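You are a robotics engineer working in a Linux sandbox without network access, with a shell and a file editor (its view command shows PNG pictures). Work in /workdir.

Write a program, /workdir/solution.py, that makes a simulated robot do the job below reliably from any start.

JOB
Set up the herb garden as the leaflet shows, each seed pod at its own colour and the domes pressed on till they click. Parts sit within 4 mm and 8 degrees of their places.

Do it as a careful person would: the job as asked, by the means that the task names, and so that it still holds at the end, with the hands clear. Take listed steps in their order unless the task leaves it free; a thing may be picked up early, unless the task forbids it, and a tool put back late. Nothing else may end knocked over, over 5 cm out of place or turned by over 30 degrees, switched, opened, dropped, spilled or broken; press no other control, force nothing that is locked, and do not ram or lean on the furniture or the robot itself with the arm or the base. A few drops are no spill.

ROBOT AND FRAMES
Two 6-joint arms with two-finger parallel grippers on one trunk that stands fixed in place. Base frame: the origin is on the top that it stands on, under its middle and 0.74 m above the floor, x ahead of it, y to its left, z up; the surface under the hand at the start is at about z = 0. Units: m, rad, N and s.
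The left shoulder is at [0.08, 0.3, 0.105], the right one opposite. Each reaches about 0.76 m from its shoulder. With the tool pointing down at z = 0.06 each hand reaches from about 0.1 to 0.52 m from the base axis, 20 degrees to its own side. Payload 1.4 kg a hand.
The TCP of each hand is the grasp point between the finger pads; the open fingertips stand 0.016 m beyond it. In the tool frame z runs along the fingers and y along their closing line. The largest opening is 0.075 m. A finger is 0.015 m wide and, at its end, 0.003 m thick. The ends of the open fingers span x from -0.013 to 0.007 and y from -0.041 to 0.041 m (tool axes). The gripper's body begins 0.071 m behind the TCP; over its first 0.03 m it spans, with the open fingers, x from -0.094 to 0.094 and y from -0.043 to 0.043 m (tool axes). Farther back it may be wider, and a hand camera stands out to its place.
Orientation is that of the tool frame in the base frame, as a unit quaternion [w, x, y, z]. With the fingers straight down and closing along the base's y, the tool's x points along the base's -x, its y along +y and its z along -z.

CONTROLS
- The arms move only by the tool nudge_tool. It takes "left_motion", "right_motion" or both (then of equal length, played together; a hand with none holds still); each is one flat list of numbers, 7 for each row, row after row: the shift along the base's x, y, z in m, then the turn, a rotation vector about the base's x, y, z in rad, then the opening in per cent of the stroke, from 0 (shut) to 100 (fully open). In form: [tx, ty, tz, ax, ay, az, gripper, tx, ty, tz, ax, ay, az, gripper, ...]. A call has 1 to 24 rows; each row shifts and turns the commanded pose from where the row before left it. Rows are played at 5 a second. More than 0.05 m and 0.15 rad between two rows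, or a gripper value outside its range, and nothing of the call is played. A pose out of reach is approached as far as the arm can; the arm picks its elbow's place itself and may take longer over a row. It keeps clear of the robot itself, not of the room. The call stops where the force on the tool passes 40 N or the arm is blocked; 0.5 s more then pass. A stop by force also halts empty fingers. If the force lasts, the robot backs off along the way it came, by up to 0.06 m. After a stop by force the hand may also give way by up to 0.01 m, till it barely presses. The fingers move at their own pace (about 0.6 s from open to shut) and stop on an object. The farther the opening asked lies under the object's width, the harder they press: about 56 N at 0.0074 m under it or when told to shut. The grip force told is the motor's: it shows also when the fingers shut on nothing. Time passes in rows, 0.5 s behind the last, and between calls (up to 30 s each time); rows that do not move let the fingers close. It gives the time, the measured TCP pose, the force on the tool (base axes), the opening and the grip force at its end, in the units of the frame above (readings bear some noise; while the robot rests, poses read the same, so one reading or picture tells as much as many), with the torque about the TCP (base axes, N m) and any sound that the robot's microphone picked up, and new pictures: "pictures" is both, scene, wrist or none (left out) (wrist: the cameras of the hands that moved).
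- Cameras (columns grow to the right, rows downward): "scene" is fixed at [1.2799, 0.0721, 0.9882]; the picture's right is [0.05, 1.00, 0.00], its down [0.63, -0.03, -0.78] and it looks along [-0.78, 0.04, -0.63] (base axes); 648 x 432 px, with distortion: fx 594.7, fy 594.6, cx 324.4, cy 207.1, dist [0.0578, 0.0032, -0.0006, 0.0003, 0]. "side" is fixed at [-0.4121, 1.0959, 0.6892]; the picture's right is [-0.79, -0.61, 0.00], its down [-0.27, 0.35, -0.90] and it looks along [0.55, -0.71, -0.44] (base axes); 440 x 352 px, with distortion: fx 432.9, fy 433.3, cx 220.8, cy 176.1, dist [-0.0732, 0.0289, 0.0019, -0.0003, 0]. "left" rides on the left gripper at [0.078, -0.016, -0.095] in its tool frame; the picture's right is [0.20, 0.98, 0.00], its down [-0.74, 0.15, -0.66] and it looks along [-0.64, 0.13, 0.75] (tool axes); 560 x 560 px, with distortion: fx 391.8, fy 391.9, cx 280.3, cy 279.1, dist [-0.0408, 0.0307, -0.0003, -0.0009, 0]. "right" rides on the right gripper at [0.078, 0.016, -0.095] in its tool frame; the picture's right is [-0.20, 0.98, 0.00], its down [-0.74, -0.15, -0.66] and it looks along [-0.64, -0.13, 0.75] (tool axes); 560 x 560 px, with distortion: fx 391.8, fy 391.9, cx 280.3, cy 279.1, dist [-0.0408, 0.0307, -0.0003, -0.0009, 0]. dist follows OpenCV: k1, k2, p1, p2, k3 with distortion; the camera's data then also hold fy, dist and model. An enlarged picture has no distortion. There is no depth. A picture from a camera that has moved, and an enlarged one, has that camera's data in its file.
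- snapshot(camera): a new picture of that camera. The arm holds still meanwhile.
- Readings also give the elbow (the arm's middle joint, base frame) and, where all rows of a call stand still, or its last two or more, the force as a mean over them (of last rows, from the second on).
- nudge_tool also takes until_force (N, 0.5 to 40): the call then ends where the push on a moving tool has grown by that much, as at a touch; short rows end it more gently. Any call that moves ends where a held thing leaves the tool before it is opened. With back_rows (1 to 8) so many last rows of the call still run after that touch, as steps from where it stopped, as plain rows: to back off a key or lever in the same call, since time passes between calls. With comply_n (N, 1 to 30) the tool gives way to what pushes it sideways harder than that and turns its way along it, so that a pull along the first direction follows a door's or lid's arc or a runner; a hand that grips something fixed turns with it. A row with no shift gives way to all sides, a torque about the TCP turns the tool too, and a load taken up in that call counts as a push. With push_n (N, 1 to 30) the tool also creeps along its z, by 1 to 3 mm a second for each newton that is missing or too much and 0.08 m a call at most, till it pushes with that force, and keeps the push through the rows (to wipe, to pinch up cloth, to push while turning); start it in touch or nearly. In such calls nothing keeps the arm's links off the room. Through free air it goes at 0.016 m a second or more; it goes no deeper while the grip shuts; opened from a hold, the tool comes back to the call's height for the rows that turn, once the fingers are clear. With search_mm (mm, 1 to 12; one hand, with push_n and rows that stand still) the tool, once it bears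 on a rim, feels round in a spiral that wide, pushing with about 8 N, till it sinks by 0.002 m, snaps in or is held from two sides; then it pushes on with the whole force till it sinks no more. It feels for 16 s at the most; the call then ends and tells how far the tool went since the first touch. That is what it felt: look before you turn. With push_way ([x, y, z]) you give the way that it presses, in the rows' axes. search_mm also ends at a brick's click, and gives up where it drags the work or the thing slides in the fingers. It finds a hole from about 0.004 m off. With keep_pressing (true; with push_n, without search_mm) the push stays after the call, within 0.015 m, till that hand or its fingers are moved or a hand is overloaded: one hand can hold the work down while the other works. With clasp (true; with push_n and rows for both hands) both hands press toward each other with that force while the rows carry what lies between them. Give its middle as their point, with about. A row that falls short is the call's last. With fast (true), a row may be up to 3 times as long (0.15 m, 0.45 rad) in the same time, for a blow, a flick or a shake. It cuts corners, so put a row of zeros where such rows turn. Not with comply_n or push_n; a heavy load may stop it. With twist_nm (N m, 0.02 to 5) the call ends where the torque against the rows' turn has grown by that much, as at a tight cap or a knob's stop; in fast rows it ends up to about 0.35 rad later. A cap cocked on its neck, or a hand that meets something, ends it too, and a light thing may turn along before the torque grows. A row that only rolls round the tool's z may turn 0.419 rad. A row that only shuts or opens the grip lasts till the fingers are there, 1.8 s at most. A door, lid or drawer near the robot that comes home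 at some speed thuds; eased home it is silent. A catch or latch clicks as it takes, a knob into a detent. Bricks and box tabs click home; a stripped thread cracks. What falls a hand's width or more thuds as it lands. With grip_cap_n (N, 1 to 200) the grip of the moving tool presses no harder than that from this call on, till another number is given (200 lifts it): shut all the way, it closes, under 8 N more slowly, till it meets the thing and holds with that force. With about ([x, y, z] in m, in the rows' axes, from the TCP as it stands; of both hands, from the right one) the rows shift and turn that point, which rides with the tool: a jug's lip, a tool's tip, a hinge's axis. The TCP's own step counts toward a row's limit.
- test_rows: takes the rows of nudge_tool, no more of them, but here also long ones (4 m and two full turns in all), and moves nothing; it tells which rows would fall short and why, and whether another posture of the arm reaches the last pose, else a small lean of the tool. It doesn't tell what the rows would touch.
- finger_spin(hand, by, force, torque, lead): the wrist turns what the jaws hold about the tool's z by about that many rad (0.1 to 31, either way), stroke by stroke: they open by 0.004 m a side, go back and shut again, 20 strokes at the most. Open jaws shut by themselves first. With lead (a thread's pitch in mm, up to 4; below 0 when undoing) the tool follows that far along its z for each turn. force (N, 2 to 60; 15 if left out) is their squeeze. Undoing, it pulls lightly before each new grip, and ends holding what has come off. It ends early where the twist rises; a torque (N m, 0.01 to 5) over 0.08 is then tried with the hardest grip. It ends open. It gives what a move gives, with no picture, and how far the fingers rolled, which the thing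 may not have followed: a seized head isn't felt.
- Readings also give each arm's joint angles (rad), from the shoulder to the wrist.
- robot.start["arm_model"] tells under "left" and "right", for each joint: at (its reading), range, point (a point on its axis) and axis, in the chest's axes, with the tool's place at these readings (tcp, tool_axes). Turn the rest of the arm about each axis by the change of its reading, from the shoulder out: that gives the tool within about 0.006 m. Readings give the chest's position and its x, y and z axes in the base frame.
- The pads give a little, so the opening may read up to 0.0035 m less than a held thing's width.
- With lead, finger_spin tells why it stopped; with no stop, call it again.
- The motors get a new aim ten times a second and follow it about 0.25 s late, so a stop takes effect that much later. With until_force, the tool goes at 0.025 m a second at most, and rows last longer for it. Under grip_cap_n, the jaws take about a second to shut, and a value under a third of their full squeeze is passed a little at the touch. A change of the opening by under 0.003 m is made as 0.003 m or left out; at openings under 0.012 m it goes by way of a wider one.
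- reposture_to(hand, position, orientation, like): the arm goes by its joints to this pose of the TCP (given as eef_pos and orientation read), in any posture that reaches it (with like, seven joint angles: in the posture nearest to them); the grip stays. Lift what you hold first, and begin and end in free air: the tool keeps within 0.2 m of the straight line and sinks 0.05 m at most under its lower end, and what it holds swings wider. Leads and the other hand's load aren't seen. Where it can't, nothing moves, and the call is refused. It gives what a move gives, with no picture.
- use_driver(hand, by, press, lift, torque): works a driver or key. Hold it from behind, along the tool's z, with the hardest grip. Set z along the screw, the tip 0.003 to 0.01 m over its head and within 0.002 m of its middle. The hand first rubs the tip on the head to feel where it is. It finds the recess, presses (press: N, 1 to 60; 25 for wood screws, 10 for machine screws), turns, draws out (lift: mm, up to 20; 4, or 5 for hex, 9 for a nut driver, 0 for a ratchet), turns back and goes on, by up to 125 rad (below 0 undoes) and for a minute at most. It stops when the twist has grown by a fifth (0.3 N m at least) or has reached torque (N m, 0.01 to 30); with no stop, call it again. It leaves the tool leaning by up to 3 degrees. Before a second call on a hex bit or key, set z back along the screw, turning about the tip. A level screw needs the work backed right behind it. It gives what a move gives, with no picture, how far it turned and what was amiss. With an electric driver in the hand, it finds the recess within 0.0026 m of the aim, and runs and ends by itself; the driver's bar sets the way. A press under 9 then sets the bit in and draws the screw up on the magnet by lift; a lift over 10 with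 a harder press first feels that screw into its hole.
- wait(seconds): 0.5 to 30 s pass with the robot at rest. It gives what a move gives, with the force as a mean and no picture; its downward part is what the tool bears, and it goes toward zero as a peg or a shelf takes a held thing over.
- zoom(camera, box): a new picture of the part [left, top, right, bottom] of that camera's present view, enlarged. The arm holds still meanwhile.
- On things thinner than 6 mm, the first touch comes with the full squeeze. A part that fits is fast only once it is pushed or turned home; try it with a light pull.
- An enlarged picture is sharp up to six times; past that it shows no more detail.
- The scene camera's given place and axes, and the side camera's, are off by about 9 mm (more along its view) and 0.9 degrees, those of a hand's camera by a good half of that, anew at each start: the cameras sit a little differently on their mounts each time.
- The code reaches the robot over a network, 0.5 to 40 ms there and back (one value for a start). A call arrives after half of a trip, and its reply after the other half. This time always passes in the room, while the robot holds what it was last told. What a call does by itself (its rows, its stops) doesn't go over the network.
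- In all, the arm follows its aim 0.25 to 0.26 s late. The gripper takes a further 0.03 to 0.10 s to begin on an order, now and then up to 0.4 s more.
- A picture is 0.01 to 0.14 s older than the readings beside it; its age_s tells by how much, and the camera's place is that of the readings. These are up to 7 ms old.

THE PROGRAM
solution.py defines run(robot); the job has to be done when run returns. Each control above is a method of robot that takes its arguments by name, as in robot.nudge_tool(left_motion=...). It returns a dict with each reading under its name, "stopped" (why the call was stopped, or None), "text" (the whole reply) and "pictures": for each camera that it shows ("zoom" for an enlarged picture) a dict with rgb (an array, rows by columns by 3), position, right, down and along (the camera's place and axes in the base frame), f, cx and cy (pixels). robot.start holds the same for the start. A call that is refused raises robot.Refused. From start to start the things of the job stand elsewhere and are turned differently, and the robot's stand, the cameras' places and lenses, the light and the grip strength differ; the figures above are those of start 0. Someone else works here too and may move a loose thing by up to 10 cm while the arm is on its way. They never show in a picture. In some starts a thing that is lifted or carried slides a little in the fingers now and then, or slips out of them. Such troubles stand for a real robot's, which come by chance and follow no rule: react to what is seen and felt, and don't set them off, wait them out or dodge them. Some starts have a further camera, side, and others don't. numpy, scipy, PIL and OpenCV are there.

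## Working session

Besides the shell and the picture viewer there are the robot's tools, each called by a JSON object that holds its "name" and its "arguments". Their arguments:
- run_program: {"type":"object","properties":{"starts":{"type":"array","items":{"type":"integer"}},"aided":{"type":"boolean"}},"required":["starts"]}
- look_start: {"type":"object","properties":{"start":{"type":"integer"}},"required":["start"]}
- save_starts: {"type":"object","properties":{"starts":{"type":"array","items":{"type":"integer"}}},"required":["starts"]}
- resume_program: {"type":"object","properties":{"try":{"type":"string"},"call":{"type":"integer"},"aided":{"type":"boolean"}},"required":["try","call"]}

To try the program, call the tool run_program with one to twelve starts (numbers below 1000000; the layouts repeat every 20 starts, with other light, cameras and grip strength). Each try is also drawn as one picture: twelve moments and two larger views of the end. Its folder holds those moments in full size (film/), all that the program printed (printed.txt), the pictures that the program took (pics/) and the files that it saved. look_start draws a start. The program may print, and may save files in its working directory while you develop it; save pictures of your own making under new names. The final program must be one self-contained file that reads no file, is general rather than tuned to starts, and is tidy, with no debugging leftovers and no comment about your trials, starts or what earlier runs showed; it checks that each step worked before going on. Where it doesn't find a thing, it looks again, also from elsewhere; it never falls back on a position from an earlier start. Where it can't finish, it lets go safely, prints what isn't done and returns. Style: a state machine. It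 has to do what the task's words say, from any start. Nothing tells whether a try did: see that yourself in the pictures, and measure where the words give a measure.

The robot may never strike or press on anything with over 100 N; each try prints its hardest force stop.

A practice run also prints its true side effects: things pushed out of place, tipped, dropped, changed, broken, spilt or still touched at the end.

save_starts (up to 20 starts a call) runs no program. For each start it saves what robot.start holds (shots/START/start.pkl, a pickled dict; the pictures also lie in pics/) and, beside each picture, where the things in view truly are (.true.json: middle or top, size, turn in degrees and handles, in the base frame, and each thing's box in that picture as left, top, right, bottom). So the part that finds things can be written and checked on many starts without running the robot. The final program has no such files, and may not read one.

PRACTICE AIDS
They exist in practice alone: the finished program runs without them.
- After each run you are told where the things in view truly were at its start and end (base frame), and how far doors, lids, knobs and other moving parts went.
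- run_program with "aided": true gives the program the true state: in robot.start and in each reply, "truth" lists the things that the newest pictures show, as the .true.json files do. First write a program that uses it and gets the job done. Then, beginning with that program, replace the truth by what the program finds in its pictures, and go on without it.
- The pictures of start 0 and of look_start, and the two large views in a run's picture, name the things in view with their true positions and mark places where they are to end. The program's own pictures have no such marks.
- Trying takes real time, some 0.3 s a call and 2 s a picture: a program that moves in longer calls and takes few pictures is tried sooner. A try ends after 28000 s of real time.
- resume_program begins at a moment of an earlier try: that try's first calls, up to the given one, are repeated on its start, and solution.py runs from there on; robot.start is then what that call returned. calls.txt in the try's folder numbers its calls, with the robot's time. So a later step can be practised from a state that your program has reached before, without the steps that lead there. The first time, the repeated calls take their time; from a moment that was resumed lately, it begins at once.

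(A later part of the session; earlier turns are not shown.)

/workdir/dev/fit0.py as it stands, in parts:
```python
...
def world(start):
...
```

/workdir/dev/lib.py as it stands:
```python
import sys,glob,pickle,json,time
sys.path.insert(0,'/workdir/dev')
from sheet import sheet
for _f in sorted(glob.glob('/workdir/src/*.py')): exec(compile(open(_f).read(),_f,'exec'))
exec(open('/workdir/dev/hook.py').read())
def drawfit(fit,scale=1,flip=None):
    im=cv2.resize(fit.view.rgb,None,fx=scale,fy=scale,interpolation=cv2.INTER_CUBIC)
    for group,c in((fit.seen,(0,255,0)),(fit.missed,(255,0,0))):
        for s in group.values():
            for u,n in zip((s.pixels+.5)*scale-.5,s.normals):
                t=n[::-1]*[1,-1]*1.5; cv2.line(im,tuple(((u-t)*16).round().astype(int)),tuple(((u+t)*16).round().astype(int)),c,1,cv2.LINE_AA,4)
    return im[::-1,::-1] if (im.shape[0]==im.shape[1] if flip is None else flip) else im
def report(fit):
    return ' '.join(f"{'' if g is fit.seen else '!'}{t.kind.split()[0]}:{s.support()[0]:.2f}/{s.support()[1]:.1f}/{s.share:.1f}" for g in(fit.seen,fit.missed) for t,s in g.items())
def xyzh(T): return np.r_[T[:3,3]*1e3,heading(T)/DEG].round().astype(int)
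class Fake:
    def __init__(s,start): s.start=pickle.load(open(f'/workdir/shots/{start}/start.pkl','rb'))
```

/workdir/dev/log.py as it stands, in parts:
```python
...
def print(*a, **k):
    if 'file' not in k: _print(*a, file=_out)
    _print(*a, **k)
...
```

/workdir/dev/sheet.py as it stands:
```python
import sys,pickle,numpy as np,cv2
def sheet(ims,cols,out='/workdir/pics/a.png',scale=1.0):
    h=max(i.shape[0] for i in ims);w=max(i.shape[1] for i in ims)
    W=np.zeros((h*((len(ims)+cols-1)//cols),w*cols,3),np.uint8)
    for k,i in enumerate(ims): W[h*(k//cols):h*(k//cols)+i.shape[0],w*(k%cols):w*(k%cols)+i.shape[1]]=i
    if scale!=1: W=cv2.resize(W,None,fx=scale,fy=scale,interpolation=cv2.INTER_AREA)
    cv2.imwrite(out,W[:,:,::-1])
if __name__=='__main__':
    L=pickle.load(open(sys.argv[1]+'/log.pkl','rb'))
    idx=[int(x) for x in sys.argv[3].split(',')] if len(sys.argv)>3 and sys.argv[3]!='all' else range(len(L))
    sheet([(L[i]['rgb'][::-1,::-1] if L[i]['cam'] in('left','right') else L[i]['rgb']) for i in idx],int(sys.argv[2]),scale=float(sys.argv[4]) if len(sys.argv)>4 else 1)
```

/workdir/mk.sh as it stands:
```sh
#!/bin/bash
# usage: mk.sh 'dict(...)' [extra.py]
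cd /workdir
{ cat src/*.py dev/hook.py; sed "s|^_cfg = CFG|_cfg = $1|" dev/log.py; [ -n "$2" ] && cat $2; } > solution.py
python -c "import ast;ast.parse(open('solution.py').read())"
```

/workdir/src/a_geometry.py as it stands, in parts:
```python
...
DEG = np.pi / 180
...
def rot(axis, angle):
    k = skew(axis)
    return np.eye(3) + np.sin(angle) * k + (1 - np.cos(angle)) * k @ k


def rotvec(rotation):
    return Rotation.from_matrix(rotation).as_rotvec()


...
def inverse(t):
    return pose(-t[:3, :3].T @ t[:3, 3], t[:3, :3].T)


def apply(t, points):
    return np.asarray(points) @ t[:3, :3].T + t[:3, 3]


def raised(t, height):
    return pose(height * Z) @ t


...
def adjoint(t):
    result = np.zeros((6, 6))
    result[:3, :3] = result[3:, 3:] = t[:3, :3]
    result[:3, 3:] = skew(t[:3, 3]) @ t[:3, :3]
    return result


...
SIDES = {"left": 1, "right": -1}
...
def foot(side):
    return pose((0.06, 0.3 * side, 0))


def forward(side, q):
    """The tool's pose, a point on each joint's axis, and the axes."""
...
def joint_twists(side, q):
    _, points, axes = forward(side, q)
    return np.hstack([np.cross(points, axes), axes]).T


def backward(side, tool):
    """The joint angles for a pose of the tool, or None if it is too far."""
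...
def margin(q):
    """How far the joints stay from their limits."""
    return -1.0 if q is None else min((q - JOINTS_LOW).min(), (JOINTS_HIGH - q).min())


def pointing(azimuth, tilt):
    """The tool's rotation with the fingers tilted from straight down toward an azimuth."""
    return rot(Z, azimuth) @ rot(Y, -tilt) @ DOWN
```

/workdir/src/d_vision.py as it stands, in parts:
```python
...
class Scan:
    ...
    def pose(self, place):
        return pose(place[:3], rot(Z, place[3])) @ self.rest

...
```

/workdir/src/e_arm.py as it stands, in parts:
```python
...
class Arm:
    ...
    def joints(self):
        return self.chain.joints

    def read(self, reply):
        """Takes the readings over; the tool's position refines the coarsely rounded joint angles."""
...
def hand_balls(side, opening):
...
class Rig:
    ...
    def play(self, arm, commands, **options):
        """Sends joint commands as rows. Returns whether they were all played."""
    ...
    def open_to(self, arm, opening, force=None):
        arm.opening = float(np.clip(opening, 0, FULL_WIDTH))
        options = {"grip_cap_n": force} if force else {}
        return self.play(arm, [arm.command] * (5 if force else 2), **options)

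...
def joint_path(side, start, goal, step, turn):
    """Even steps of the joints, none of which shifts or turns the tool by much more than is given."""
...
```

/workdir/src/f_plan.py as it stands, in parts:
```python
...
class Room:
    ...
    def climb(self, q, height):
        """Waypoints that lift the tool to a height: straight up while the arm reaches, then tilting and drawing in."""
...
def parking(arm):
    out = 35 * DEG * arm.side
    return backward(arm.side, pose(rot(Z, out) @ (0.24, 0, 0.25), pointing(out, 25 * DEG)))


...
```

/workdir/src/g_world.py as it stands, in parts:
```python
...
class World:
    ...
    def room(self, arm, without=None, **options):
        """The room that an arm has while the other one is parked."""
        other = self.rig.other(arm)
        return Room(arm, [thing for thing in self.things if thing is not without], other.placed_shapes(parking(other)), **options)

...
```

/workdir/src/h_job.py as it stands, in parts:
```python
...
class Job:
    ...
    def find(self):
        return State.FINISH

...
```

```bash
cd /workdir && grep -v '^tip' runs/017_start1/log.txt | cut -c1-190 | sed 's/tank:[0-9/c]* //; s/deck:[0-9/c]* //' | tail -n 75
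```

```text
  @601 dome:82/10 hand [-0.9 -0.5 -0.6 -0. 0. 0.1]
GRASP n=601 t=951 dome
   #602 grip_c=7   F [-0.6  4.3 -0.1] w 45.5 g 8.6 p [ 231.2 -163.8   47.8]
  @603 dome:79/9 hand [-0.5 0.1 0.2 0.3 0.1 0. ]
  @605 dome:83/9 hand [-0.6 0.3 0.5 0.7 -0.3 -0.1]
CARRY n=605 t=956 dome
ALIGN n=608 t=963 dome
  @609 pot:37/5 dome:83/9 hand [ 0.3 0.4 5.6 0.7 -0.2 -0.1] seat [ 5.7 -13.3 66.6 3.4 1.1 -0.3]
   settle True [8.6 8.1 7.1 8.9]
  @614 pot:47/5 dome:83/9 hand [ 0.3 0.3 5.5 0.5 -0.2 -0.1] seat [ 5.2 -4.1 85.8 -3.4 -2.1 0.3]
   settle True [14.6 14.2 20.  20.2]
  @619 pot:53/4 dome:77/9 hand [ 0.3 0.3 5.5 0.5 -0.2 -0.1] seat [ 8.1 -18.4 76.1 -5. -2.6 -0. ]
   settle True [25.7 19.5 18.2 10.8]
  @625 pot:54/6 dome:80/9 hand [ 0.3 0.3 5.6 0.5 -0.1 -0. ] seat [ 9.4 -20.7 21.3 0. -0.2 0. ]
   settle True [20.6 13.1  7.2  1.3]
  @630 pot:44/6c21 dome:80/9 hand [ 0.1 0.3 5.6 0.4 2.2 -0. ] seat [ 0.6 -0.4 16.4 1.8 0.2 -0.1]
   settle True [1.1 0.9 0.7 1. ]
  @635 pot:34/5c24 dome:76/9 hand [ 0.1 0.3 5.5 0.4 2.2 -0. ] seat [ 0.8 1.3 15.1 0.8 0.6 0.1]
   settle True [1.  2.3 0.7 0.5]
INSERT n=639 t=1021 dome
   #640 until_=12   F [ 2.1 -1.2  1.8] w 45.5 g 8.8 p [292.6 144.3 118.6]
  @641 dome:65/9 hand [ 0.1 0.3 5.5 0.4 2.3 -0. ] seat [ 0.2 -1.4 10.3 -0.7 -0.4 -0. ]
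   #642 push_n=5   F [ 2.  -1.9  7.5] w 45.5 g 8.9 p [293.1 143.8 116.2]
  @643 dome:59/9 hand [0.4 0.3 5.3 0.1 2.5 0.1] seat [ 0.6 -1.9 8.6 -1.4 -1.1 -0. ]
RELEASE n=643 t=1025 dome
CHECK n=645 t=1029 dome
  @646 dome:72/8 hand [-16.9 5.4 41.2 0.1 0.1 -0.1] seat [-0.7 1.6 4.1 -3.1 -1.2 -0.1]
PRESS n=646 t=1029 dome
   #654 grip_c=10   F [ 1.7 -0.1  0.8] w 0.0 g 22.3 p [288.6 152.2 142.6]
  @655 dome:82/8 hand [ -1.6 -1.2 32.8 -5.7 -11.8 136.5] seat [-0.1 -0.2 8.3 -1.8 -1.6 -0.1]
   settle True [ 6.9 10.6 10.9 10.2]
  @660 dome:68/7 hand [-11. 1.8 21. 2.7 -10.4 134.5] seat [ 0.8 0.9 10.5 -2.5 0.2 -0.1]
   settle True [ 6.   2.3 10.3  7.3]
  @665 dome:70/10 hand [ 9.2 -0.3 30.9 12.8 -13.6 135.2] seat [-0.8 -0.8 3.3 -4. -1.2 -0.1]
   settle True [6.8 4.5 2.9 1.7]
   #671 push_n=8   F [ 0.5  1.4 12.2] w 0.0 g 22.8 p [299.  147.6 135.4]
  @672 dome:87/8 hand [ -0.6 5.7 31.2 9.2 -13.8 135. ] seat [-0.5 -1.1 2.6 -2.9 -0.7 -0.1]
   #673 push_n=14   F [ 0.5  3.1 17.4] w 0.0 g 23.4 p [299.6 147.2 134.4]
  @674 dome:87/8 hand [ -0.9 6.4 30.2 7.2 -13.2 135.3] seat [-0.5 -1.1 2.9 -2.2 -0.5 -0.1]
   #675 push_n=20 heard: snap {'heard': 'snap'} F [-2.1  4.8 19.9] w 0.0 g 23.3 p [299.1 147.8 132.4]
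  @676 dome:85/8 hand [ -0.2 5.9 28.6 6.3 -12.6 135.4] seat [-0.2 -1.1 3.7 -2.2 -0.6 -0.1]
  @678 dome:83/8 hand [ -0.2 5.2 29.8 6.3 -13.1 135.4] seat [-0.2 -1. 3.7 -2.3 -0.8 -0.1]
CHOOSE n=678 t=1090 
  plan right cost 2.6 tilt 16 az 29>60 (0, 0, 9)
REACH n=678 t=1090 dome
  @684 dome:76/10 hand [ 8.3 0.2 41.2 -0. 0.7 0.1]
   #686  right hand out of reach, approached as far as the arm can: row 4 (row 4: the arm would meet the robot's body; short by 0.004 m and 0.017 rad) {'right hand out of reach, approached a
   settle True [2.3 3.5 0.7]
  @688 dome:78/10 hand [-0.3 0. 41.4 0.1 0. -0.3]
   #689  right hand out of reach, approached as far as the arm can: row 1 (row 1: the arm would meet the robot's body; short by 0.005 m and 0.0 rad) {'right hand out of reach, approached as 
  @690 dome:77/10 hand [-0.2 0.2 39.3 0.1 -0. -0.3]
   #691  right hand out of reach, approached as far as the arm can: row 4 (row 4: the arm would meet the robot's body; short by 0.007 m and 0.0 rad) {'right hand out of reach, approached as 
   #692  right hand out of reach, approached as far as the arm can: row 6 (row 6: the arm would meet the robot's body; short by 0.005 m and 0.0 rad) {'right hand out of reach, approached as 
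   #693  right hand out of reach, approached as far as the arm can: row 8 (row 8: the arm would meet the robot's body; short by 0.005 m and 0.0 rad) {'right hand out of reach, approached as 
   #694  right hand out of reach, approached as far as the arm can: row 10 (row 10: the arm would meet the robot's body; short by 0.005 m and 0.0 rad) {'right hand out of reach, approached a
   settle True [ 7.1 14.4 20.8 27.8]
  @695 dome:79/10 hand [-32.7 -6.6 53.1 1.6 -7.5 -0.4]
   #696  right hand out of reach, approached as far as the arm can: row 11 (row 11: the arm would meet the robot's body; short by 0.005 m and 0.0 rad) {'right hand out of reach, approached a
   #697  right hand out of reach, approached as far as the arm can: row 11 (row 11: the arm would meet the robot's body; short by 0.005 m and 0.0 rad) {'right hand out of reach, approached a
   #698  right hand out of reach, approached as far as the arm can: row 12 (row 12: the arm would meet the robot's body; short by 0.005 m and 0.017 rad) {'right hand out of reach, approached
   #699  right hand out of reach, approached as far as the arm can: row 2 (row 2: joint 4 at its end (1 is at the shoulder); short by 0.014 m and 0.035 rad) {'right hand out of reach, approa
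   settle True [35.1 42.6 51.5 85.5]
  @700 dome:86/9 hand [-114.2 -19.8 62.1 3.9 -24.5 -1.5]
   #701  right hand out of reach, approached as far as the arm can: row 1 (row 1: joint 4 at its end (1 is at the shoulder); short by 0.024 m and 0.105 rad) {'right hand out of reach, approa
   #703  right hand out of reach, approached as far as the arm can: row 1 (row 1: joint 4 at its end (1 is at the shoulder); short by 0.024 m and 0.105 rad) {'right hand out of reach, approa
   #705  right hand out of reach, approached as far as the arm can: row 1 (row 1: joint 4 at its end (1 is at the shoulder); short by 0.024 m and 0.105 rad) {'right hand out of reach, approa
   #707  right hand out of reach, approached as far as the arm can: row 1 (row 1: joint 4 at its end (1 is at the shoulder); short by 0.024 m and 0.105 rad) {'right hand out of reach, approa
   settle True [84.1 84.  84.  83.9]
GRASP n=708 t=1135 dome
   #709 grip_c=7   F [-1.4 -0.8 -3. ] w 0.0 g 45.1 p [ 135.1 -270.5  123.3]
FINISH n=709 t=1140 dome
   #710  left hand out of reach, approached as far as the arm can: row 1 (row 1: joint 4 at its end (1 is at the shoulder); short by 0.014 m and 0.105 rad) {'left hand out of reach, approach
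   #711  right hand out of reach, approached as far as the arm can: row 1 (row 1: joint 4 at its end (1 is at the shoulder); short by 0.024 m and 0.105 rad) {'right hand out of reach, approa
Not done: ['dome', 'post', 'lamp']
real 315
```

```bash
cd /workdir && cat > dev/mot1.py <<'E'
import json,sys,numpy as np
np.set_printoptions(precision=2,suppress=True,linewidth=200,formatter={'float':lambda v:'%5.2f'%v})
D=180/np.pi
for l in open(f'/workdir/runs/{sys.argv[1]}/mot.txt').readlines()[int(sys.argv[2]):int(sys.argv[3])]:
    r=json.loads(l); q0,q,c,c0=(np.array(r[k])*D for k in('q0','q','c','c0'))
    if r['o']: continue
    print(r['n'],r['arm'][0],r['by'][:3],'dq',np.round(q-q0,1)[:4],'way',''.join('-0+'[int(w)+1] for w in r['way']),'c-q',c[-1]-q,'q',q[1:4].round().astype(int).tolist())
E
python dev/mot1.py 017_start1 0 48
```

```text
572 l swe dq [-0.20  0.20 -1.70  5.20] way -+-+-- c-q [ 0.73  2.62 -30.20 19.27  3.26  0.14] q [-3, 103, 73]
573 l swe dq [ 0.40  1.50 -1.40  1.90] way ++-++- c-q [ 1.01  1.74 -30.38 18.99  2.72  0.24] q [-2, 102, 74]
574 l swe dq [49.50 30.50 -38.10 -4.00] way ++-+-- c-q [-0.90 15.39 -54.80 30.32 -0.11 -1.81] q [29, 64, 70]
575 l swe dq [-1.50  1.90 -1.00  1.10] way -+-+-- c-q [-1.60 15.14 -55.44 30.79 -0.85 -1.52] q [30, 63, 72]
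576 l swe dq [-0.20 17.20 -11.70  2.00] way +-+--- c-q [-1.06  5.39 -36.91 22.02 -0.48 -0.99] q [48, 51, 74]
578 l f dq [-0.70  4.00 -3.10  0.70] way +++-++ c-q [-0.61  4.09 -34.18 21.26  0.52 -0.30] q [52, 48, 74]
579 l f dq [ 0.40 -4.40  3.60 -2.80] way +++-++ c-q [-0.75  6.85 -39.38 23.60  0.56 -0.41] q [47, 52, 72]
580 l f dq [-0.00  1.30 -1.30  1.60] way +++-++ c-q [-0.77  6.91 -39.69 23.61  0.44 -0.53] q [49, 50, 73]
581 l f dq [-0.00 -1.30  1.50 -1.20] way +++-++ c-q [-0.76  8.52 -42.78 25.31  0.24 -0.47] q [47, 52, 72]
583 l f dq [ 0.30  1.20 -0.90  0.90] way +++-++ c-q [-0.88  8.68 -43.48 25.87  0.18 -0.46] q [48, 51, 73]
584 l f dq [-0.10 -1.20  1.20 -0.50] way +++-++ c-q [-0.83 10.22 -46.26 27.15  0.32 -0.44] q [47, 52, 72]
585 l f dq [ 0.00  1.30 -0.90  0.40] way +++-++ c-q [-0.82 10.20 -46.95 27.89  0.41 -0.53] q [49, 51, 73]
586 l f dq [-0.10 -2.00  2.50 -1.10] way +++-++ c-q [-0.72 12.42 -51.07 29.77  0.52 -0.38] q [47, 54, 72]
588 l f dq [ 0.10  1.70 -1.40  1.40] way +++-++ c-q [-0.74 12.39 -51.46 30.01  0.31 -0.48] q [48, 52, 73]
589 l f dq [ 0.10 -0.40  0.40 -0.60] way +++-++ c-q [-0.88 13.32 -53.46 31.23  0.15 -0.41] q [48, 53, 72]
590 l f dq [-0.30 -0.80  1.50 -0.30] way +++-++ c-q [-0.70 14.97 -56.54 32.61  0.39 -0.37] q [47, 54, 72]
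591 l f dq [ 0.30  1.60 -1.20  0.30] way +++-++ c-q [-0.83 14.90 -56.94 33.62  0.23 -0.45] q [49, 53, 72]
592 l gli dq [ 0.20  5.40 -7.80  5.90] way ++--++ c-q [-1.00 11.53 -46.18 21.40 -0.60 -1.05] q [54, 45, 78]
594 l f dq [-0.20 -0.70  0.70 -3.10] way +++-++ c-q [-0.84 10.67 -44.39 22.93 -0.35 -1.07] q [54, 46, 75]
595 l f dq [ 0.00 -1.10  1.50 -3.70] way +++-++ c-q [-0.83 10.12 -44.28 24.98 -0.26 -0.52] q [52, 48, 72]
596 l f dq [ 0.10 -0.40  0.60 -3.00] way +++-++ c-q [-0.89  9.36 -44.43 26.42  0.29 -0.26] q [52, 48, 69]
597 l f dq [-0.10 -1.10  0.00 -1.50] way +++-++ c-q [-0.85  9.56 -44.46 26.33  0.21 -0.32] q [51, 48, 67]
599 l f dq [-0.00 -0.60  1.10 -0.70] way +++-++ c-q [-0.79 10.08 -45.49 26.52  0.29 -0.19] q [50, 49, 66]
600 l f dq [-0.00  0.20 -0.30 -0.40] way +++-++ c-q [-0.73 10.29 -46.01 26.95  0.35 -0.27] q [51, 49, 66]
604 l gli dq [-0.00 -4.50  6.60 -0.70] way ++-+++ c-q [-0.74 15.81 -60.54 34.28  0.32 -0.29] q [46, 55, 66]
606 l swe dq [-0.40 -13.70 11.50  1.30] way ---++- c-q [-1.09 25.28 -79.01 44.04  0.13 -1.10] q [33, 66, 67]
607 l swe dq [ 0.50  4.10 -1.20  1.30] way ++-+-- c-q [-0.86 24.62 -79.43 44.29 -0.38 -0.87] q [37, 65, 68]
608 l swe dq [-36.00 -31.30 21.00  9.60] way --+--- c-q [-1.45  5.47 -35.30 20.48 -1.05 -0.88] q [6, 86, 78]
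610 l f dq [-0.00 -2.80  1.00 -0.00] way +-+-++ c-q [-1.22  6.68 -35.77 19.99 -0.60 -0.60] q [3, 87, 78]
611 l f dq [-0.40 -1.50  0.90 -0.90] way +-+-++ c-q [-1.15  6.57 -35.08 19.31 -0.59 -0.64] q [1, 88, 77]
612 l f dq [-0.00 -2.00  1.40 -1.30] way +-+-++ c-q [-1.13  6.98 -34.86 18.97 -0.67 -0.35] q [-1, 89, 76]
613 l f dq [-0.10 -1.00  0.80 -1.20] way +-+-++ c-q [-1.04  6.81 -34.04 18.59 -0.62 -0.43] q [-2, 90, 74]
615 l f dq [ 0.40  2.60  0.00 -1.20] way +-+-++ c-q [-1.04  5.24 -33.49 18.70 -0.64 -0.34] q [1, 90, 73]
616 l f dq [-0.00 -1.90  0.50 -0.70] way +-+-++ c-q [-1.02  5.81 -32.39 17.80 -0.66 -0.28] q [-1, 91, 72]
617 l f dq [-0.10  1.80  0.80 -1.50] way +-+-++ c-q [-0.94  4.21 -31.61 17.74 -0.45 -0.39] q [1, 92, 71]
618 l f dq [ 0.20 -1.90  0.60 -0.90] way +-+-++ c-q [-1.05  4.85 -30.59 17.00 -0.62 -0.46] q [-1, 92, 70]
620 l f dq [-0.20  2.00  0.70 -1.40] way +-+-++ c-q [-0.93  3.03 -29.69 16.91 -0.56 -0.38] q [1, 93, 69]
621 l f dq [ 0.10 -2.10  1.70 -0.40] way +-+-++ c-q [-0.93  3.71 -29.82 16.96 -0.63 -0.34] q [-1, 95, 68]
622 l f dq [ 0.20  1.70  0.60  0.00] way +-+-++ c-q [-1.12  2.29 -28.82 16.92 -0.70 -0.35] q [0, 95, 68]
623 l f dq [-0.20 -1.50  1.10  0.50] way +-+-++ c-q [-1.09  2.69 -28.28 16.39 -0.62 -0.30] q [-1, 96, 69]
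624 l gli dq [-0.00  4.50  3.00 -5.00] way +++-++ c-q [-1.05 -0.32 -24.11 15.70 -0.55 -0.30] q [3, 99, 64]
626 l f dq [-0.30 -1.10  1.40 -0.90] way +++-++ c-q [-0.97 -0.10 -23.80 15.85 -0.61 -0.30] q [2, 101, 63]
627 l f dq [ 0.30 -0.90  1.70 -0.10] way +++-++ c-q [-1.15 -0.77 -23.94 15.98 -0.68 -0.57] q [1, 102, 63]
628 l f dq [-0.00 -1.20  1.10  0.20] way +++-++ c-q [-1.27 -1.12 -23.49 15.92 -0.69 -0.51] q [0, 104, 63]
629 l f dq [-0.30 -1.50  1.60 -0.30] way +++-++ c-q [-1.13 -0.86 -23.79 16.17 -0.58 -0.39] q [-1, 105, 63]
631 l f dq [-0.20 -1.70  1.80 -1.50] way +++-++ c-q [-1.35 -1.10 -23.75 15.91 -0.61 -0.31] q [-3, 107, 61]
632 l f dq [-0.10 -0.40 -0.10 -0.30] way +++-++ c-q [-1.38 -0.93 -23.63 16.01 -0.81 -0.58] q [-3, 107, 61]
```

```bash
cd /workdir && python - <<'E'
exec(open('/workdir/dev/lib.py').read())
for f in sorted(glob.glob('runs/01[1346]_start1/j*CHOOSE.pkl')):
    job,_,n=pickle.load(open(f,'rb'))
    print(f[5:8],n,*[((a.command-a.joints)/DEG) for a in job.rig.arms], *[((forward(a.side,a.command)[0]-forward(a.side,a.joints)[0])[:3,3]*1e3).round() for a in job.rig.arms])
E
python dev/mot1.py 017_start1 78 96; grep -m1 '#686' runs/017_start1/log.txt | cut -c1-900 | sed 's/.*} F/F/'
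```

```text
011 28 [ 0.4 -0.5  0.4  0.3  0.1  0.1] [-0.1 -0.5  0.6  0.3 -0.1 -0.1] [-2. -3. -0.] [-3.  2. -1.]
011 73 [-0.  -0.6 -2.1  1.6 -0.2 -0.2] [-0.  -0.1  0.   0.2 -0.2 -0.1] [ 3. -1. 13.] [-1.  1.  0.]
011 104 [-0.3  0.6 -4.7  3.9 -0.7  0. ] [ 0.   0.  -0.1  0.2 -0.1 -0.1] [ 2. -2. 17.] [-0.  1.  0.]
011 147 [ 0.4 -0.8 -5.2  4.2  0.9  0.5] [ 0.   0.1 -0.1  0.2 -0.1 -0.1] [ 3. -3. 29.] [-0.  1.  0.]
011 183 [-0.3 -0.2 -6.9  5.3 -0.5 -0.3] [ 0.   0.1 -0.1  0.2 -0.1 -0.1] [ 4. -1. 32.] [ 0.  1. -0.]
013 183 [-0.3 -0.2 -6.9  5.3 -0.5 -0.3] [ 0.   0.1 -0.1  0.2 -0.1 -0.1] [ 4. -1. 32.] [ 0.  1. -0.]
013 217 [ 0.4  0.3 -7.7  5.8  0.9  0.3] [ 0.   0.2 -0.1  0.2 -0.1 -0.1] [ 5. -1. 35.] [ 0.  1. -0.]
013 251 [ 0.2 -0.3 -0.8  3.  -0.2  0.4] [ 0.   0.2 -0.1  0.2 -0.1 -0. ] [-8.  4.  0.] [ 0.  1. -0.]
013 288 [-0.  -1.2 -1.3  2.1 -2.6 -0.3] [ 0.   0.2 -0.2  0.2 -0.1 -0. ] [-7. -4. 10.] [0. 0. 0.]
014 217 [ 0.4  0.3 -7.7  5.8  0.9  0.3] [ 0.   0.2 -0.1  0.2 -0.1 -0.1] [ 5. -1. 35.] [ 0.  1. -0.]
014 245 [  0.7   3.4 -10.    5.9   0.4   0.7] [ 0.2 -1.7 -1.6  0.8  0.3  0.4] [ 4. -0. 29.] [ 0.  2. 22.]
014 276 [ 0.7  3.3 -9.8  5.8  0.4  0.7] [-0.4 -1.9 -4.2  2.7  0.2 -0.4] [ 4. -0. 29.] [ 5.  0. 34.]
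014 338 [-0.1  0.  -1.3  0.3 -0.  -0. ] [ 0.7  0.7 -6.4  3.6  0.3  0.7] [ 4. -0.  7.] [ 0.  3. 25.]
014 366 [ 0.  -1.  -2.5  1.4  0.3  0.4] [ 0.7  0.7 -6.4  3.6  0.3  0.7] [ 3. -1. 15.] [ 0.  3. 25.]
016 276 [ 0.7  3.3 -9.8  5.8  0.4  0.7] [-0.4 -1.9 -4.2  2.7  0.2 -0.4] [ 4. -0. 29.] [ 5.  0. 34.]
016 316 [ 0.8  0.7 -9.2  6.3  1.4  1.3] [ 0.7  0.4 -6.3  3.6  0.3  0.9] [ 6. -1. 40.] [-1.  4. 25.]
016 349 [  0.2   0.3 -10.5   8.1   0.8   0.8] [ 0.7  0.5 -6.4  3.5  0.3  0.9] [ 4. -1. 44.] [-0.  3. 25.]
016 391 [  1.5   4.3 -13.6   7.8   0.9   1.4] [-0.3 -1.8 -6.2  4.3  0.2  0. ] [ 4. -2. 41.] [ 3. -1. 44.]
016 433 [ -0.5   0.6 -12.3   9.2   0.7  -0.3] [ 0.6  1.  -9.5  5.4  0.2  0.6] [ 7.  0. 51.] [-1.  3. 37.]
016 503 [  0.7   1.1 -16.8  12.5   1.2   0.1] [ 0.8  1.2 -9.8  5.3  0.2  0.7] [ 6. -0. 69.] [ 1.  3. 37.]
016 571 [  1.1   1.6 -25.6  18.5   1.9   0.2] [ 0.8  1.3 -9.8  5.3  0.2  0.7] [  5.  -1. 104.] [ 1.  3. 37.]
677 l gli dq [-0.10 -0.30 -0.30  0.80] way -+-+-- c-q [ 5.01 17.57 -55.23 43.38  8.86  4.58] q [-6, 111, 72]
679 l swe dq [-0.10 -1.10 -0.00  4.50] way -+-+-- c-q [ 5.02 18.91 -59.60 43.44  8.61  4.39] q [-7, 111, 76]
680 l swe dq [ 0.20  0.90 -0.60  1.50] way -+-+-- c-q [ 4.87 19.30 -60.62 43.53  8.03  4.37] q [-6, 111, 77]
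681 l swe dq [-52.00 -11.80 -9.90  9.90] way ---++- c-q [ 4.44 22.22 -66.39 35.60  2.55  3.08] q [-18, 101, 87]
682 r swe dq [57.20 -13.00 34.50 -15.00] way +-+--- c-q [ 0.35 -1.42 -7.32  5.31 -0.68 -0.09] q [-26, 125, 65]
683 r swe dq [-0.30 -0.60  8.20 -8.50] way --+--- c-q [-0.28 -2.06 -6.43  5.74 -0.75 -0.07] q [-27, 133, 57]
685 r f dq [-0.20  1.90  0.50  0.00] way +++-++ c-q [ 0.37 -2.93 -6.00  6.15  0.05  0.72] q [-25, 134, 57]
686 r f dq [-0.50 -3.60 -0.10  2.40] way +++-++ c-q [ 0.86 -0.89 -5.42  4.17  0.48  1.25] q [-28, 134, 59]
687 r f dq [ 0.50  0.70  0.50 -1.50] way +++-++ c-q [ 0.79 -0.91 -5.35  4.16  0.52  0.87] q [-28, 134, 58]
689 r gli dq [-0.00  0.30  0.30 -0.50] way +++-++ c-q [ 1.72  3.07  1.14 -6.43  0.77  1.51] q [-27, 134, 57]
691 r f dq [ 0.40 -0.30 -1.70  3.80] way +++-++ c-q [ 2.08  5.02  4.46 -11.81  1.22  1.93] q [-28, 133, 61]
692 r f dq [-0.10  0.20 -0.90  2.80] way +++-++ c-q [ 2.63  6.44  6.92 -16.18  1.82  2.43] q [-27, 132, 64]
693 r f dq [-0.10  0.30 -0.20  1.70] way +++-++ c-q [ 3.23  7.76  8.75 -19.51  2.45  3.03] q [-27, 131, 65]
694 r f dq [-0.20  0.40  0.10  1.50] way +++-++ c-q [ 4.04  8.97 10.27 -22.60  3.01  3.83] q [-27, 132, 67]
696 r f dq [ 0.40  0.30 -0.20  1.90] way +++-++ c-q [ 4.38 10.36 12.02 -26.13  3.21  4.18] q [-27, 131, 69]
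F [0.1 0.  2.8] w 61.6 g 0.0 p [ 218.7 -238.1   87.9]
```

```bash
cd /workdir && sed -n 1,30p dev/mot0.py | cut -c1-220; cat dev/e3.py | cut -c1-200 | head -40; ls runs/00[6-9]*/ | head -40
```

```text
import pickle
np.set_printoptions(precision=4,suppress=True,linewidth=170)
class Rig:
    def __init__(s,robot):
        s.r=robot; s.last=robot.start; s.cmd={h:s.read(h) for h in SIDE}; s.grip={h:100. for h in SIDE}; s.log=[]
    def read(s,h): return fk(h,np.delete(s.last[h+'_joint angles'],2))
    def rows(s,h,path,grip):
        out=[];T=s.cmd[h]
        for U in path:
            out+=[*(U[:3,3]-T[:3,3]),*Ro.from_matrix(U[:3,:3]@T[:3,:3].T).as_rotvec(),grip]; T=U
        return [float(x) for x in out]
    def jpath(s,h,T,step=0.03,turn=0.1):
        q0,q1=ik(h,s.cmd[h]),ik(h,T)
        for n in range(1,200):
            P=[fk(h,q0+(q1-q0)*k/n) for k in range(n+1)]
            if all(np.linalg.norm(a[:3,3]-b[:3,3])<step and Ro.from_matrix(a[:3,:3].T@b[:3,:3]).magnitude()<turn for a,b in zip(P,P[1:])): return P[1:]
    def lpath(s,h,T,step=0.02,turn=0.1):
        A=s.cmd[h]; w=Ro.from_matrix(T[:3,:3]@A[:3,:3].T).as_rotvec(); d=T[:3,3]-A[:3,3]
        n=max(1,int(np.ceil(max(np.linalg.norm(d)/step,np.linalg.norm(w)/turn))))
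        return [pose(Ro.from_rotvec(w*k/n).as_matrix()@A[:3,:3],A[:3,3]+d*k/n) for k in range(1,n+1)]
    def play(s,h,path,grip=None,quiet=True,**kw):
        if grip is not None: s.grip[h]=grip
        for i in range(0,len(path),24):
            part=path[i:i+24]
            s.last=s.r.nudge_tool(**{h+'_motion':s.rows(h,part,s.grip[h])},**kw); s.cmd[h]=part[-1]
            extra=[l for l in s.last['text'].split('\n') if not l.startswith(('left_','right_','time','chest')) and 'joints allow' not in l]
            if extra or s.last['stopped']: print('   !!',s.last['stopped'],extra)
        if not quiet: s.show(h)
    def show(s,h):
        T=s.read(h);C=s.cmd[h]; qc=ik(h,C)
CAMT={h:pose(np.array([[.2016*s,.9795,0],[-.7393,.1522*s,-.6559],[-.6425,.1322*s,.7548]]).T,[.078,-.016*s,-.095]) for h,s in SIDE.items()}
PTS=np.array([[x,y,z] for x,z in((0,.016),(-.09,-.07),(.01,-.07),(.095,-.085)) for y in(-.045,.045)])
def safe(h,T):
    P=PTS@T[:3,:3].T+T[:3,3]
    if margin(h,T)<.06 or P[:,2].min()<.125 or P[:,0].max()>.5: return False
    if (P[:,2].min()<.175) and np.linalg.norm(P[:,:2]-[.463,-.228],axis=1).min()<.09: return False
    if np.linalg.norm(P[:,:2],axis=1).min()<.13: return False
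    return True
def viewpose(h,P,rng,el=None,dist=None):
    for k in range(40000):
        az=np.arctan2(P[1]-.3*SIDE[h],P[0]-.06)+(rng.uniform(-1.9,1.9) if el is not None else rng.normal(0,.5)); tilt=np.radians(rng.uniform(0,35) if el is None else el+rng.normal(0,3+k/2000))
        R=tool_rot(az,tilt); d=rng.uniform(*(dist or (.17,.4))); C=R@CAMT[h][:3,:3]
        c=np.array(P)-C@np.array([rng.normal(0,.1),rng.uniform(-.42,-.25),1])*d
        T=pose(R,c-R@CAMT[h][:3,3])
        if safe(h,T): return T
def run(robot):
    g=Rig(robot); rng=np.random.default_rng(1)
    tr={t['name']:np.array(t['centre']) for t in robot.start['truth']}
    tank=tr['herb garden tank']; deck=tr['growing deck']; lamp=tr['grow lamp']
    for h in SIDE: g.goto(h,[0.33,0.3*SIDE[h],0.24],25)
    def visit(h,T):
        P=g.jpath(h,T)
        if not all(safe(h,U) or margin(h,U)<.06 for U in P):
            q=ik(h,g.cmd[h]);q1=ik(h,T); qh=ik(h,pose(tool_rot(0,.4),[.33,.3*SIDE[h],.25])); qh[0]=q[0]; g.play(h,g.jpath(h,fk(h,qh))); qh[0]=q1[0]; g.play(h,g.jpath(h,fk(h,qh))); P=g.jpath(h,T)
        g.play(h,P); g.snap(h)
    for h,pts in(('left',[tank,deck,lamp,tank,[.31,-.1,.03]]),('right',[[.31,-.14,.03],[.385,-.1,.03],tank-[0,.03,0],[.25,-.14,.03],[.43,-.14,.03]])):
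        g.goto('left' if h=='right' else 'right',[.25,-.42*SIDE[h],.24],25)
        for k in range(20):
            g.grip[h]=[100,100,60,30][k%4]
            T=viewpose(h,pts[k%5],rng)
            if T is not None: visit(h,T)
        g.grip[h]=100
        if h=='left': L=[(tank+[0,.06,-.02],.075,-22),(tank+[0,-.06,0],.075,-22),(tank+[.055,0,.05],.03,-15),(tank+[.0,.06,-.04],.04,-12),(deck+[.06,0,-.01],.075,-22),(deck+[-.06,0,-.01],.075,-22),(la
        else: L=[([.385,-.166,.05],.04,-22),([.44,-.1,.04],.07,-10)]
        for P,half,el in L:
            T=viewpose(h,P,rng,el,(.17,.27))
            if T is not None: visit(h,T); g.close(h,P,half,'z')
    g.save()
runs/006_start1/:
calls.txt
film
film.png
log.pkl
pics
printed.txt
solution.py

runs/006_start6/:
calls.txt
film
film.png
log.pkl
pics
printed.txt
solution.py

runs/007_start2/:
calls.txt
ctl.pkl
film
film.png
pics
printed.txt
solution.py

runs/007_start5/:
calls.txt
ctl.pkl
film
film.png
pics
printed.txt
solution.py

runs/008_start5/:
calls.txt
ctl.pkl
film
```

```bash
cd /workdir && cat > dev/x2.py <<'E'
def extra(job):
    rig=job.rig; rng=np.random.default_rng(0); L=[]
    def rec(arm,tag):
        r=rig.reply; L.append((tag,arm.name,arm.command.copy(),arm.joints.copy(),np.r_[r[arm.name+'_wrist_force'],r[arm.name+'_wrist_torque']],r['text']))
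    def go(arm,q,tag='free'):
        rig.play(arm,joint_path(arm.side,arm.command,q,.025,.09)+[q,q]); rec(arm,tag)
    for arm in rig.arms:
        rec(arm,'start'); go(arm,job.world.room(arm).climb(arm.joints,.22)[-1]); go(arm,parking(arm))
    for arm in rig.arms:
        for k in range(10):
            while True:
                az=rng.uniform(-50,30)*DEG*arm.side; r=rng.uniform(.2,.5); t=rng.uniform(0,50)*DEG
                q=backward(arm.side,pose(rot(Z,az)@(r,0,rng.uniform(.19,.24)),pointing(az+rng.normal(0,.2),t)@rot(Z,rng.normal(0,.6))))
                if margin(q)>.1 and r*np.cos(az)<.42: break
            go(arm,q)
            for j in range(2): go(arm,q+rng.normal(0,1.2*DEG,6),'small')
        go(arm,parking(arm))
    arm=rig.arms[1]; out=[]
    for x,y,z in((.235,-.228,.04),(.235,-.228,.08),(.2,-.28,.05),(.235,-.166,.04)):
        for az in (0,30,60,90):
            for t in (0,15,30,45):
                T=inverse(foot(-1))@pose((x,y,z),pointing(az*DEG,t*DEG)); q=backward(-1,T)
                if margin(q)<0: continue
                A=forward(-1,arm.command)[0]
                r=rig.robot.r.test_rows(right_motion=[float(v) for v in (*(T-A)[:3,3],*rotvec(T[:3,:3]@A[:3,:3].T),100)])
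                out.append((x,y,z,az,t,q,r['text']))
    arm=rig.arms[0]; c=next(t['centre'] for t in rig.robot.start['truth'] if 'lamp' in t['name'] and 'post' not in t['name'])
    rig.open_to(arm,0,10)
    at=lambda z: backward(1,inverse(foot(1))@pose((c[0],c[1],z),pointing(.7,5*DEG)))
    go(arm,at(.12))
    for f in (5,15,24):
        go(arm,at(.062)); go(arm,at(.056))
        rig.play(arm,[arm.command]*12,push_n=f,push_way=[0,0,-1.]); rec(arm,'press%d'%f)
        rig.play(arm,[arm.command]*3); rec(arm,'still')
        for k in range(4): go(arm,backward(1,raised(forward(1,arm.command)[0],.012)),'up')
        arm.command=arm.joints
    pickle.dump((L,out),open('ctl.pkl','wb')); return True
E
./mk.sh "dict()" dev/x2.py
```

```text
(no output)
```

{"name": "run_program", "arguments": {"starts": [3], "aided": true}}

```text
start 3: the program ran to its end; ended at 191 s after 161 calls; force stops 0; side effects: none; picture: runs/018_start3/film.png
truly, at the start (base frame, m): herb garden tank middle [0.33, 0.153, 0.053], turned -92.0 degrees; water pump middle [0.463, -0.06, 0.043], turned -90.0 degrees; growing deck middle [0.317, 0.369, 0.03], turned 1.0 degrees; water gauge middle [0.463, -0.15, 0.039], turned -90.0 degrees; net pot middle [0.385, -0.042, 0.033], turned -90.0 degrees; basil seed pod middle [0.309, -0.166, 0.036], turned -90.0 degrees; net pot middle [0.385, -0.104, 0.033], turned -90.0 degrees; thyme seed pod middle [0.309, -0.042, 0.036], turned -90.0 degrees; net pot middle [0.385, -0.166, 0.033], turned -90.0 degrees; dill seed pod middle [0.309, -0.228, 0.036], turned -90.0 degrees; net pot middle [0.385, -0.228, 0.033], turned -90.0 degrees; chive seed pod middle [0.309, -0.104, 0.036], turned -90.0 degrees; lamp post middle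 [0.463, -0.228, 0.077], turned -90.0 degrees; grow lamp middle [0.316, 0.503, 0.033], turned -179.0 degrees; pod dome middle [0.235, -0.042, 0.037], turned -90.0 degrees; pod dome middle [0.235, -0.104, 0.037], turned -90.0 degrees
truly, at the end (base frame, m): herb garden tank middle [0.33, 0.153, 0.053], turned -92.0 degrees; water pump middle [0.463, -0.06, 0.043], turned -90.0 degrees; growing deck middle [0.317, 0.369, 0.03], turned 1.0 degrees; water gauge middle [0.463, -0.15, 0.039], turned -90.0 degrees; net pot middle [0.385, -0.042, 0.033], turned -90.0 degrees; basil seed pod middle [0.309, -0.166, 0.036], turned -90.0 degrees; net pot middle [0.385, -0.104, 0.033], turned -90.0 degrees; thyme seed pod middle [0.309, -0.042, 0.036], turned -90.0 degrees; net pot middle [0.385, -0.166, 0.033], turned -90.0 degrees; dill seed pod middle [0.309, -0.228, 0.036], turned -90.0 degrees; net pot middle [0.385, -0.228, 0.033], turned -90.0 degrees; chive seed pod middle [0.309, -0.104, 0.036], turned -90.0 degrees; lamp post middle [0.463, -0.228, 0.077], turned -90.0 degrees; grow lamp middle [0.316, 0.503, 0.033], turned -179.0 degrees; pod dome middle [0.235, -0.042, 0.037], turned -90.0 degrees; pod dome middle [0.235, -0.104, 0.037], turned -90.0 degrees
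```

```bash
cd /workdir && cat > dev/ctl1.py <<'E'
exec(open('/workdir/dev/lib.py').read())
np.set_printoptions(precision=2)
L,out=pickle.load(open('runs/018_start3/ctl.pkl','rb'))
def tau(side,q,w):
    T=forward(side,q)[0]; return (adjoint(pose(-T[:3,3]))@joint_twists(side,q)).T@w
for name,side in SIDES.items():
    R=[(c-q,tau(side,q,w),q) for tag,a,c,q,w,_ in L[:70] if a==name and tag in('free','small')]
    E,T,Q=map(np.array,zip(*R))
    for j in range(6):
        A=np.c_[T[:,j],np.ones(len(T))]; p=np.linalg.lstsq(A,E[:,j]/DEG,rcond=None)[0]
        print(name,j,'deg/Nm %.2f b %.2f'%tuple(p),'std e %.2f res %.2f tau std %.2f'%(E[:,j].std()/DEG,(A@p-E[:,j]/DEG).std(),T[:,j].std()))
for tag,a,c,q,w,_ in L[-27:]:
    print(tag,'cz %.1f z %.1f'%(forward(1,c)[0][2,3]*1e3,forward(1,q)[0][2,3]*1e3),w,tau(1,q,w)[1:4])
for x,y,z,az,t,q,txt in out:
    if 'short' in txt: 
        T=pose((x,y,z),pointing(az*DEG,t*DEG)); print(x,y,z,az,t,(q/DEG).round()[1:4],txt[:0],txt[txt.find('('):][:70].replace('\n',' '))
print(len(out))
E
python dev/ctl1.py
```

```text
left 0 deg/Nm -0.46 b -0.04 std e 0.29 res 0.22 tau std 0.39
left 1 deg/Nm 0.04 b -0.03 std e 0.47 res 0.47 tau std 0.58
left 2 deg/Nm -0.38 b -0.03 std e 0.53 res 0.28 tau std 1.16
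left 3 deg/Nm -0.01 b -0.06 std e 0.47 res 0.47 tau std 0.79
left 4 deg/Nm 0.56 b -0.23 std e 0.36 res 0.35 tau std 0.17
left 5 deg/Nm -2.51 b -0.08 std e 0.37 res 0.31 tau std 0.08
right 0 deg/Nm -0.40 b 0.04 std e 0.25 res 0.21 tau std 0.31
right 1 deg/Nm 0.36 b -0.07 std e 0.38 res 0.32 tau std 0.54
right 2 deg/Nm -0.37 b 0.02 std e 0.50 res 0.25 tau std 1.18
right 3 deg/Nm 0.22 b -0.08 std e 0.47 res 0.44 tau std 0.74
right 4 deg/Nm -0.23 b 0.02 std e 0.42 res 0.42 tau std 0.17
right 5 deg/Nm -1.38 b 0.08 std e 0.37 res 0.35 tau std 0.09
small cz 217.9 z 216.7 [-2.8  -2.9  -3.4  -0.05  0.01  0.03] [1.13 1.03 0.22]
free cz 250.0 z 251.7 [ 2.4   0.    2.6  -0.08 -0.01  0.01] [-0.26 -0.92 -0.59]
free cz 120.0 z 121.5 [-3.5  -2.7  -1.9  -0.06  0.02 -0.05] [0.56 1.53 1.08]
free cz 62.0 z 65.7 [ 0.6   0.6   2.7  -0.08  0.   -0.03] [-0.81 -0.81 -0.1 ]
free cz 56.0 z 60.3 [ 0.2   0.8   2.4  -0.06  0.04 -0.04] [-0.7  -0.67 -0.04]
press5 cz 56.0 z 47.2 [ 3.2   2.4   7.9  -0.03 -0.03 -0.02] [-2.67 -3.   -0.82]
still cz 56.0 z 47.3 [ 3.3   2.    7.7   0.   -0.04 -0.06] [-2.62 -2.93 -0.81]
up cz 68.0 z 48.0 [-1.5  -0.6   0.5   0.05 -0.1  -0.07] [-0.18  0.25  0.28]
up cz 80.0 z 54.8 [-0.6  -1.5  -1.9   0.   -0.05 -0.03] [0.61 0.8  0.25]
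up cz 92.0 z 65.2 [-0.6   0.   -2.8   0.02 -0.09 -0.03] [ 0.78  0.67 -0.05]
up cz 104.0 z 76.8 [ 0.    0.   -2.8   0.02 -0.07 -0.04] [ 0.78  0.55 -0.14]
free cz 62.0 z 68.3 [ 3.5   1.9   1.6  -0.08 -0.01 -0.01] [-0.6  -1.45 -0.88]
free cz 56.0 z 63.6 [ 3.1   1.6   0.6  -0.02  0.02 -0.04] [-0.3  -1.11 -0.79]
press15 cz 56.0 z 46.9 [ 1.5   1.1  15.2   0.07 -0.05 -0.02] [-4.89 -4.17 -0.35]
still cz 56.0 z 46.9 [ 1.6   1.5  15.1   0.07 -0.03 -0.05] [-4.87 -4.23 -0.41]
up cz 68.0 z 47.2 [-1.5  -1.9   6.3   0.15 -0.09 -0.06] [-1.98 -0.89  0.49]
up cz 80.0 z 47.6 [-5.7  -4.4   0.1   0.   -0.09 -0.07] [0.31 2.13 1.69]
up cz 92.0 z 57.0 [-3.3  -3.6  -0.7  -0.02 -0.07 -0.04] [0.4  1.56 1.12]
up cz 104.0 z 66.2 [-1.3  -2.2  -1.5  -0.01 -0.06 -0.03] [0.51 0.99 0.51]
free cz 62.0 z 66.1 [-2.2  -1.6  -0.6  -0.08 -0.02  0.  ] [0.32 0.96 0.68]
free cz 56.0 z 63.2 [-0.1  -0.3   1.7  -0.07  0.01 -0.06] [-0.47 -0.26  0.15]
press24 cz 56.0 z 46.7 [-0.2   0.3  22.6   0.05 -0.12 -0.06] [-7.14 -5.36  0.14]
still cz 56.0 z 46.7 [-0.1  -0.3  22.2   0.08 -0.08 -0.06] [-6.99 -5.16  0.22]
up cz 68.0 z 47.0 [-0.5  -1.2  14.4   0.09 -0.09 -0.03] [-4.53 -3.1   0.33]
up cz 80.0 z 47.7 [-3.4  -3.6   7.1   0.14 -0.13 -0.05] [-2.11 -0.31  1.1 ]
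up cz 92.0 z 47.9 [-3.9  -2.1   1.    0.06 -0.15 -0.04] [-0.21  0.96  0.93]
up cz 104.0 z 54.6 [-2.4  -2.8  -1.6   0.   -0.07 -0.03] [0.62 1.4  0.79]
0.235 -0.228 0.04 0 45 [-50. 160.  32.]  (row 1: the arm would meet the robot's body; short by 0.067 m and 0.15
0.235 -0.228 0.04 30 15 [-21. 140.  46.]  (row 1: the arm would meet the robot's body; short by 0.039 m and 0.15
0.235 -0.228 0.04 30 30 [-37. 151.  36.]  (row 1: the arm would meet the robot's body; short by 0.096 m and 0.36
0.235 -0.228 0.04 30 45 [-56. 162.  30.]  (row 1: the arm would meet the robot's body; short by 0.122 m and 0.47
0.235 -0.228 0.04 60 45 [-39. 155.  38.]  (row 1: the arm would meet the robot's body; short by 0.075 m and 0.41
0.235 -0.228 0.08 30 30 [-38. 143.  46.]  (row 1: the arm would meet the robot's body; short by 0.048 m and 0.19
0.235 -0.228 0.08 30 45 [-56. 153.  38.]  (row 1: the arm would meet the robot's body; short by 0.086 m and 0.38
0.2 -0.28 0.05 0 15 [-34. 145.  55.]  (row 1: the arm would meet the robot's body; short by 0.061 m and 0.14
0.2 -0.28 0.05 0 30 [-53. 153.  51.]  (row 1: the arm would meet the robot's body; short by 0.091 m and 0.22
0.2 -0.28 0.05 0 45 [-74. 160.  51.]  (row 1: the arm would meet the robot's body; short by 0.111 m and 0.29
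0.2 -0.28 0.05 30 0 [-18. 137.  61.]  (row 1: the arm would meet the robot's body; short by 0.024 m and 0.10
0.2 -0.28 0.05 30 15 [-34. 145.  55.]  (row 1: the arm would meet the robot's body; short by 0.061 m and 0.26
0.2 -0.28 0.05 30 30 [-51. 152.  52.]  (row 1: the arm would meet the robot's body; short by 0.086 m and 0.36
0.2 -0.28 0.05 30 45 [-65. 159.  53.]  (row 1: the arm would meet the robot's body; short by 0.103 m and 0.45
0.2 -0.28 0.05 60 45 [-37. 150.  66.]  (row 1: the arm would meet the robot's body; short by 0.005 m and 0.03
0.235 -0.166 0.04 30 45 [-44. 160.  20.]  (row 1: the arm would meet the robot's body; short by 0.129 m and 0.43
0.235 -0.166 0.04 60 30 [-26. 146.  33.]  (row 1: the arm would meet the robot's body; short by 0.069 m and 0.33
0.235 -0.166 0.04 60 45 [-39. 157.  23.]  (row 1: the arm would meet the robot's body; short by 0.132 m and 0.64
63
```

```bash
cd /workdir && cat > dev/ctl2.py <<'E'
exec(open('/workdir/dev/lib.py').read())
L,out=pickle.load(open('runs/018_start3/ctl.pkl','rb'))
def seg(p,a,b):
    t=np.clip((p-a)@(b-a)/((b-a)@(b-a)),0,1); return np.linalg.norm(p-a-t[:,None]*(b-a),axis=1)
R=[]
for x,y,z,az,t,q,txt in out:
    T,pts,_=forward(-1,q); c,r=hand_balls(-1,.075); c=apply(T,c)
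    d0=seg(c,pts[0],Z*.105)-r; d1=seg(c,pts[1],pts[2])-r
    R.append((round(min(d0.min(),d1.min())*1e3),round(d0.min()*1e3),int(d0.argmin()),round(d1.min()*1e3),int(d1.argmin()),round(q[2]/DEG),'X' if 'short' in txt else '.'))
for r in sorted(R)[:36]: print(*r,end=' | ')
print(len(c))
E
python dev/ctl2.py
```

```text
7 14 44 7 44 152 X | 9 17 44 9 45 160 X | 13 14 44 13 45 159 X | 13 26 44 13 44 145 X | 14 19 44 14 44 153 X | 15 33 44 15 44 153 X | 21 33 44 21 44 145 X | 24 40 44 24 44 151 X | 26 44 44 26 44 143 X | 30 54 44 30 44 137 X | 31 45 41 31 41 150 X | 33 33 44 38 45 162 X | 38 58 44 38 44 140 X | 39 57 41 39 41 148 . | 39 61 44 39 44 136 . | 42 62 41 42 41 142 . | 43 62 41 43 41 142 . | 47 66 41 47 41 141 . | 53 71 41 53 41 144 . | 53 73 44 53 44 132 . | 60 78 44 60 44 147 . | 61 78 44 61 44 151 . | 63 81 44 63 44 146 X | 64 79 44 64 44 148 . | 64 88 44 64 44 129 . | 65 82 44 65 44 139 . | 65 82 44 65 44 147 . | 67 78 44 67 45 160 X | 67 81 44 67 44 150 . | 68 84 44 68 41 138 . | 68 84 44 68 44 141 . | 69 85 44 69 44 139 . | 71 75 44 71 44 157 X | 71 108 44 71 44 122 . | 72 75 44 72 44 160 X | 75 78 44 75 44 155 X | 46
```

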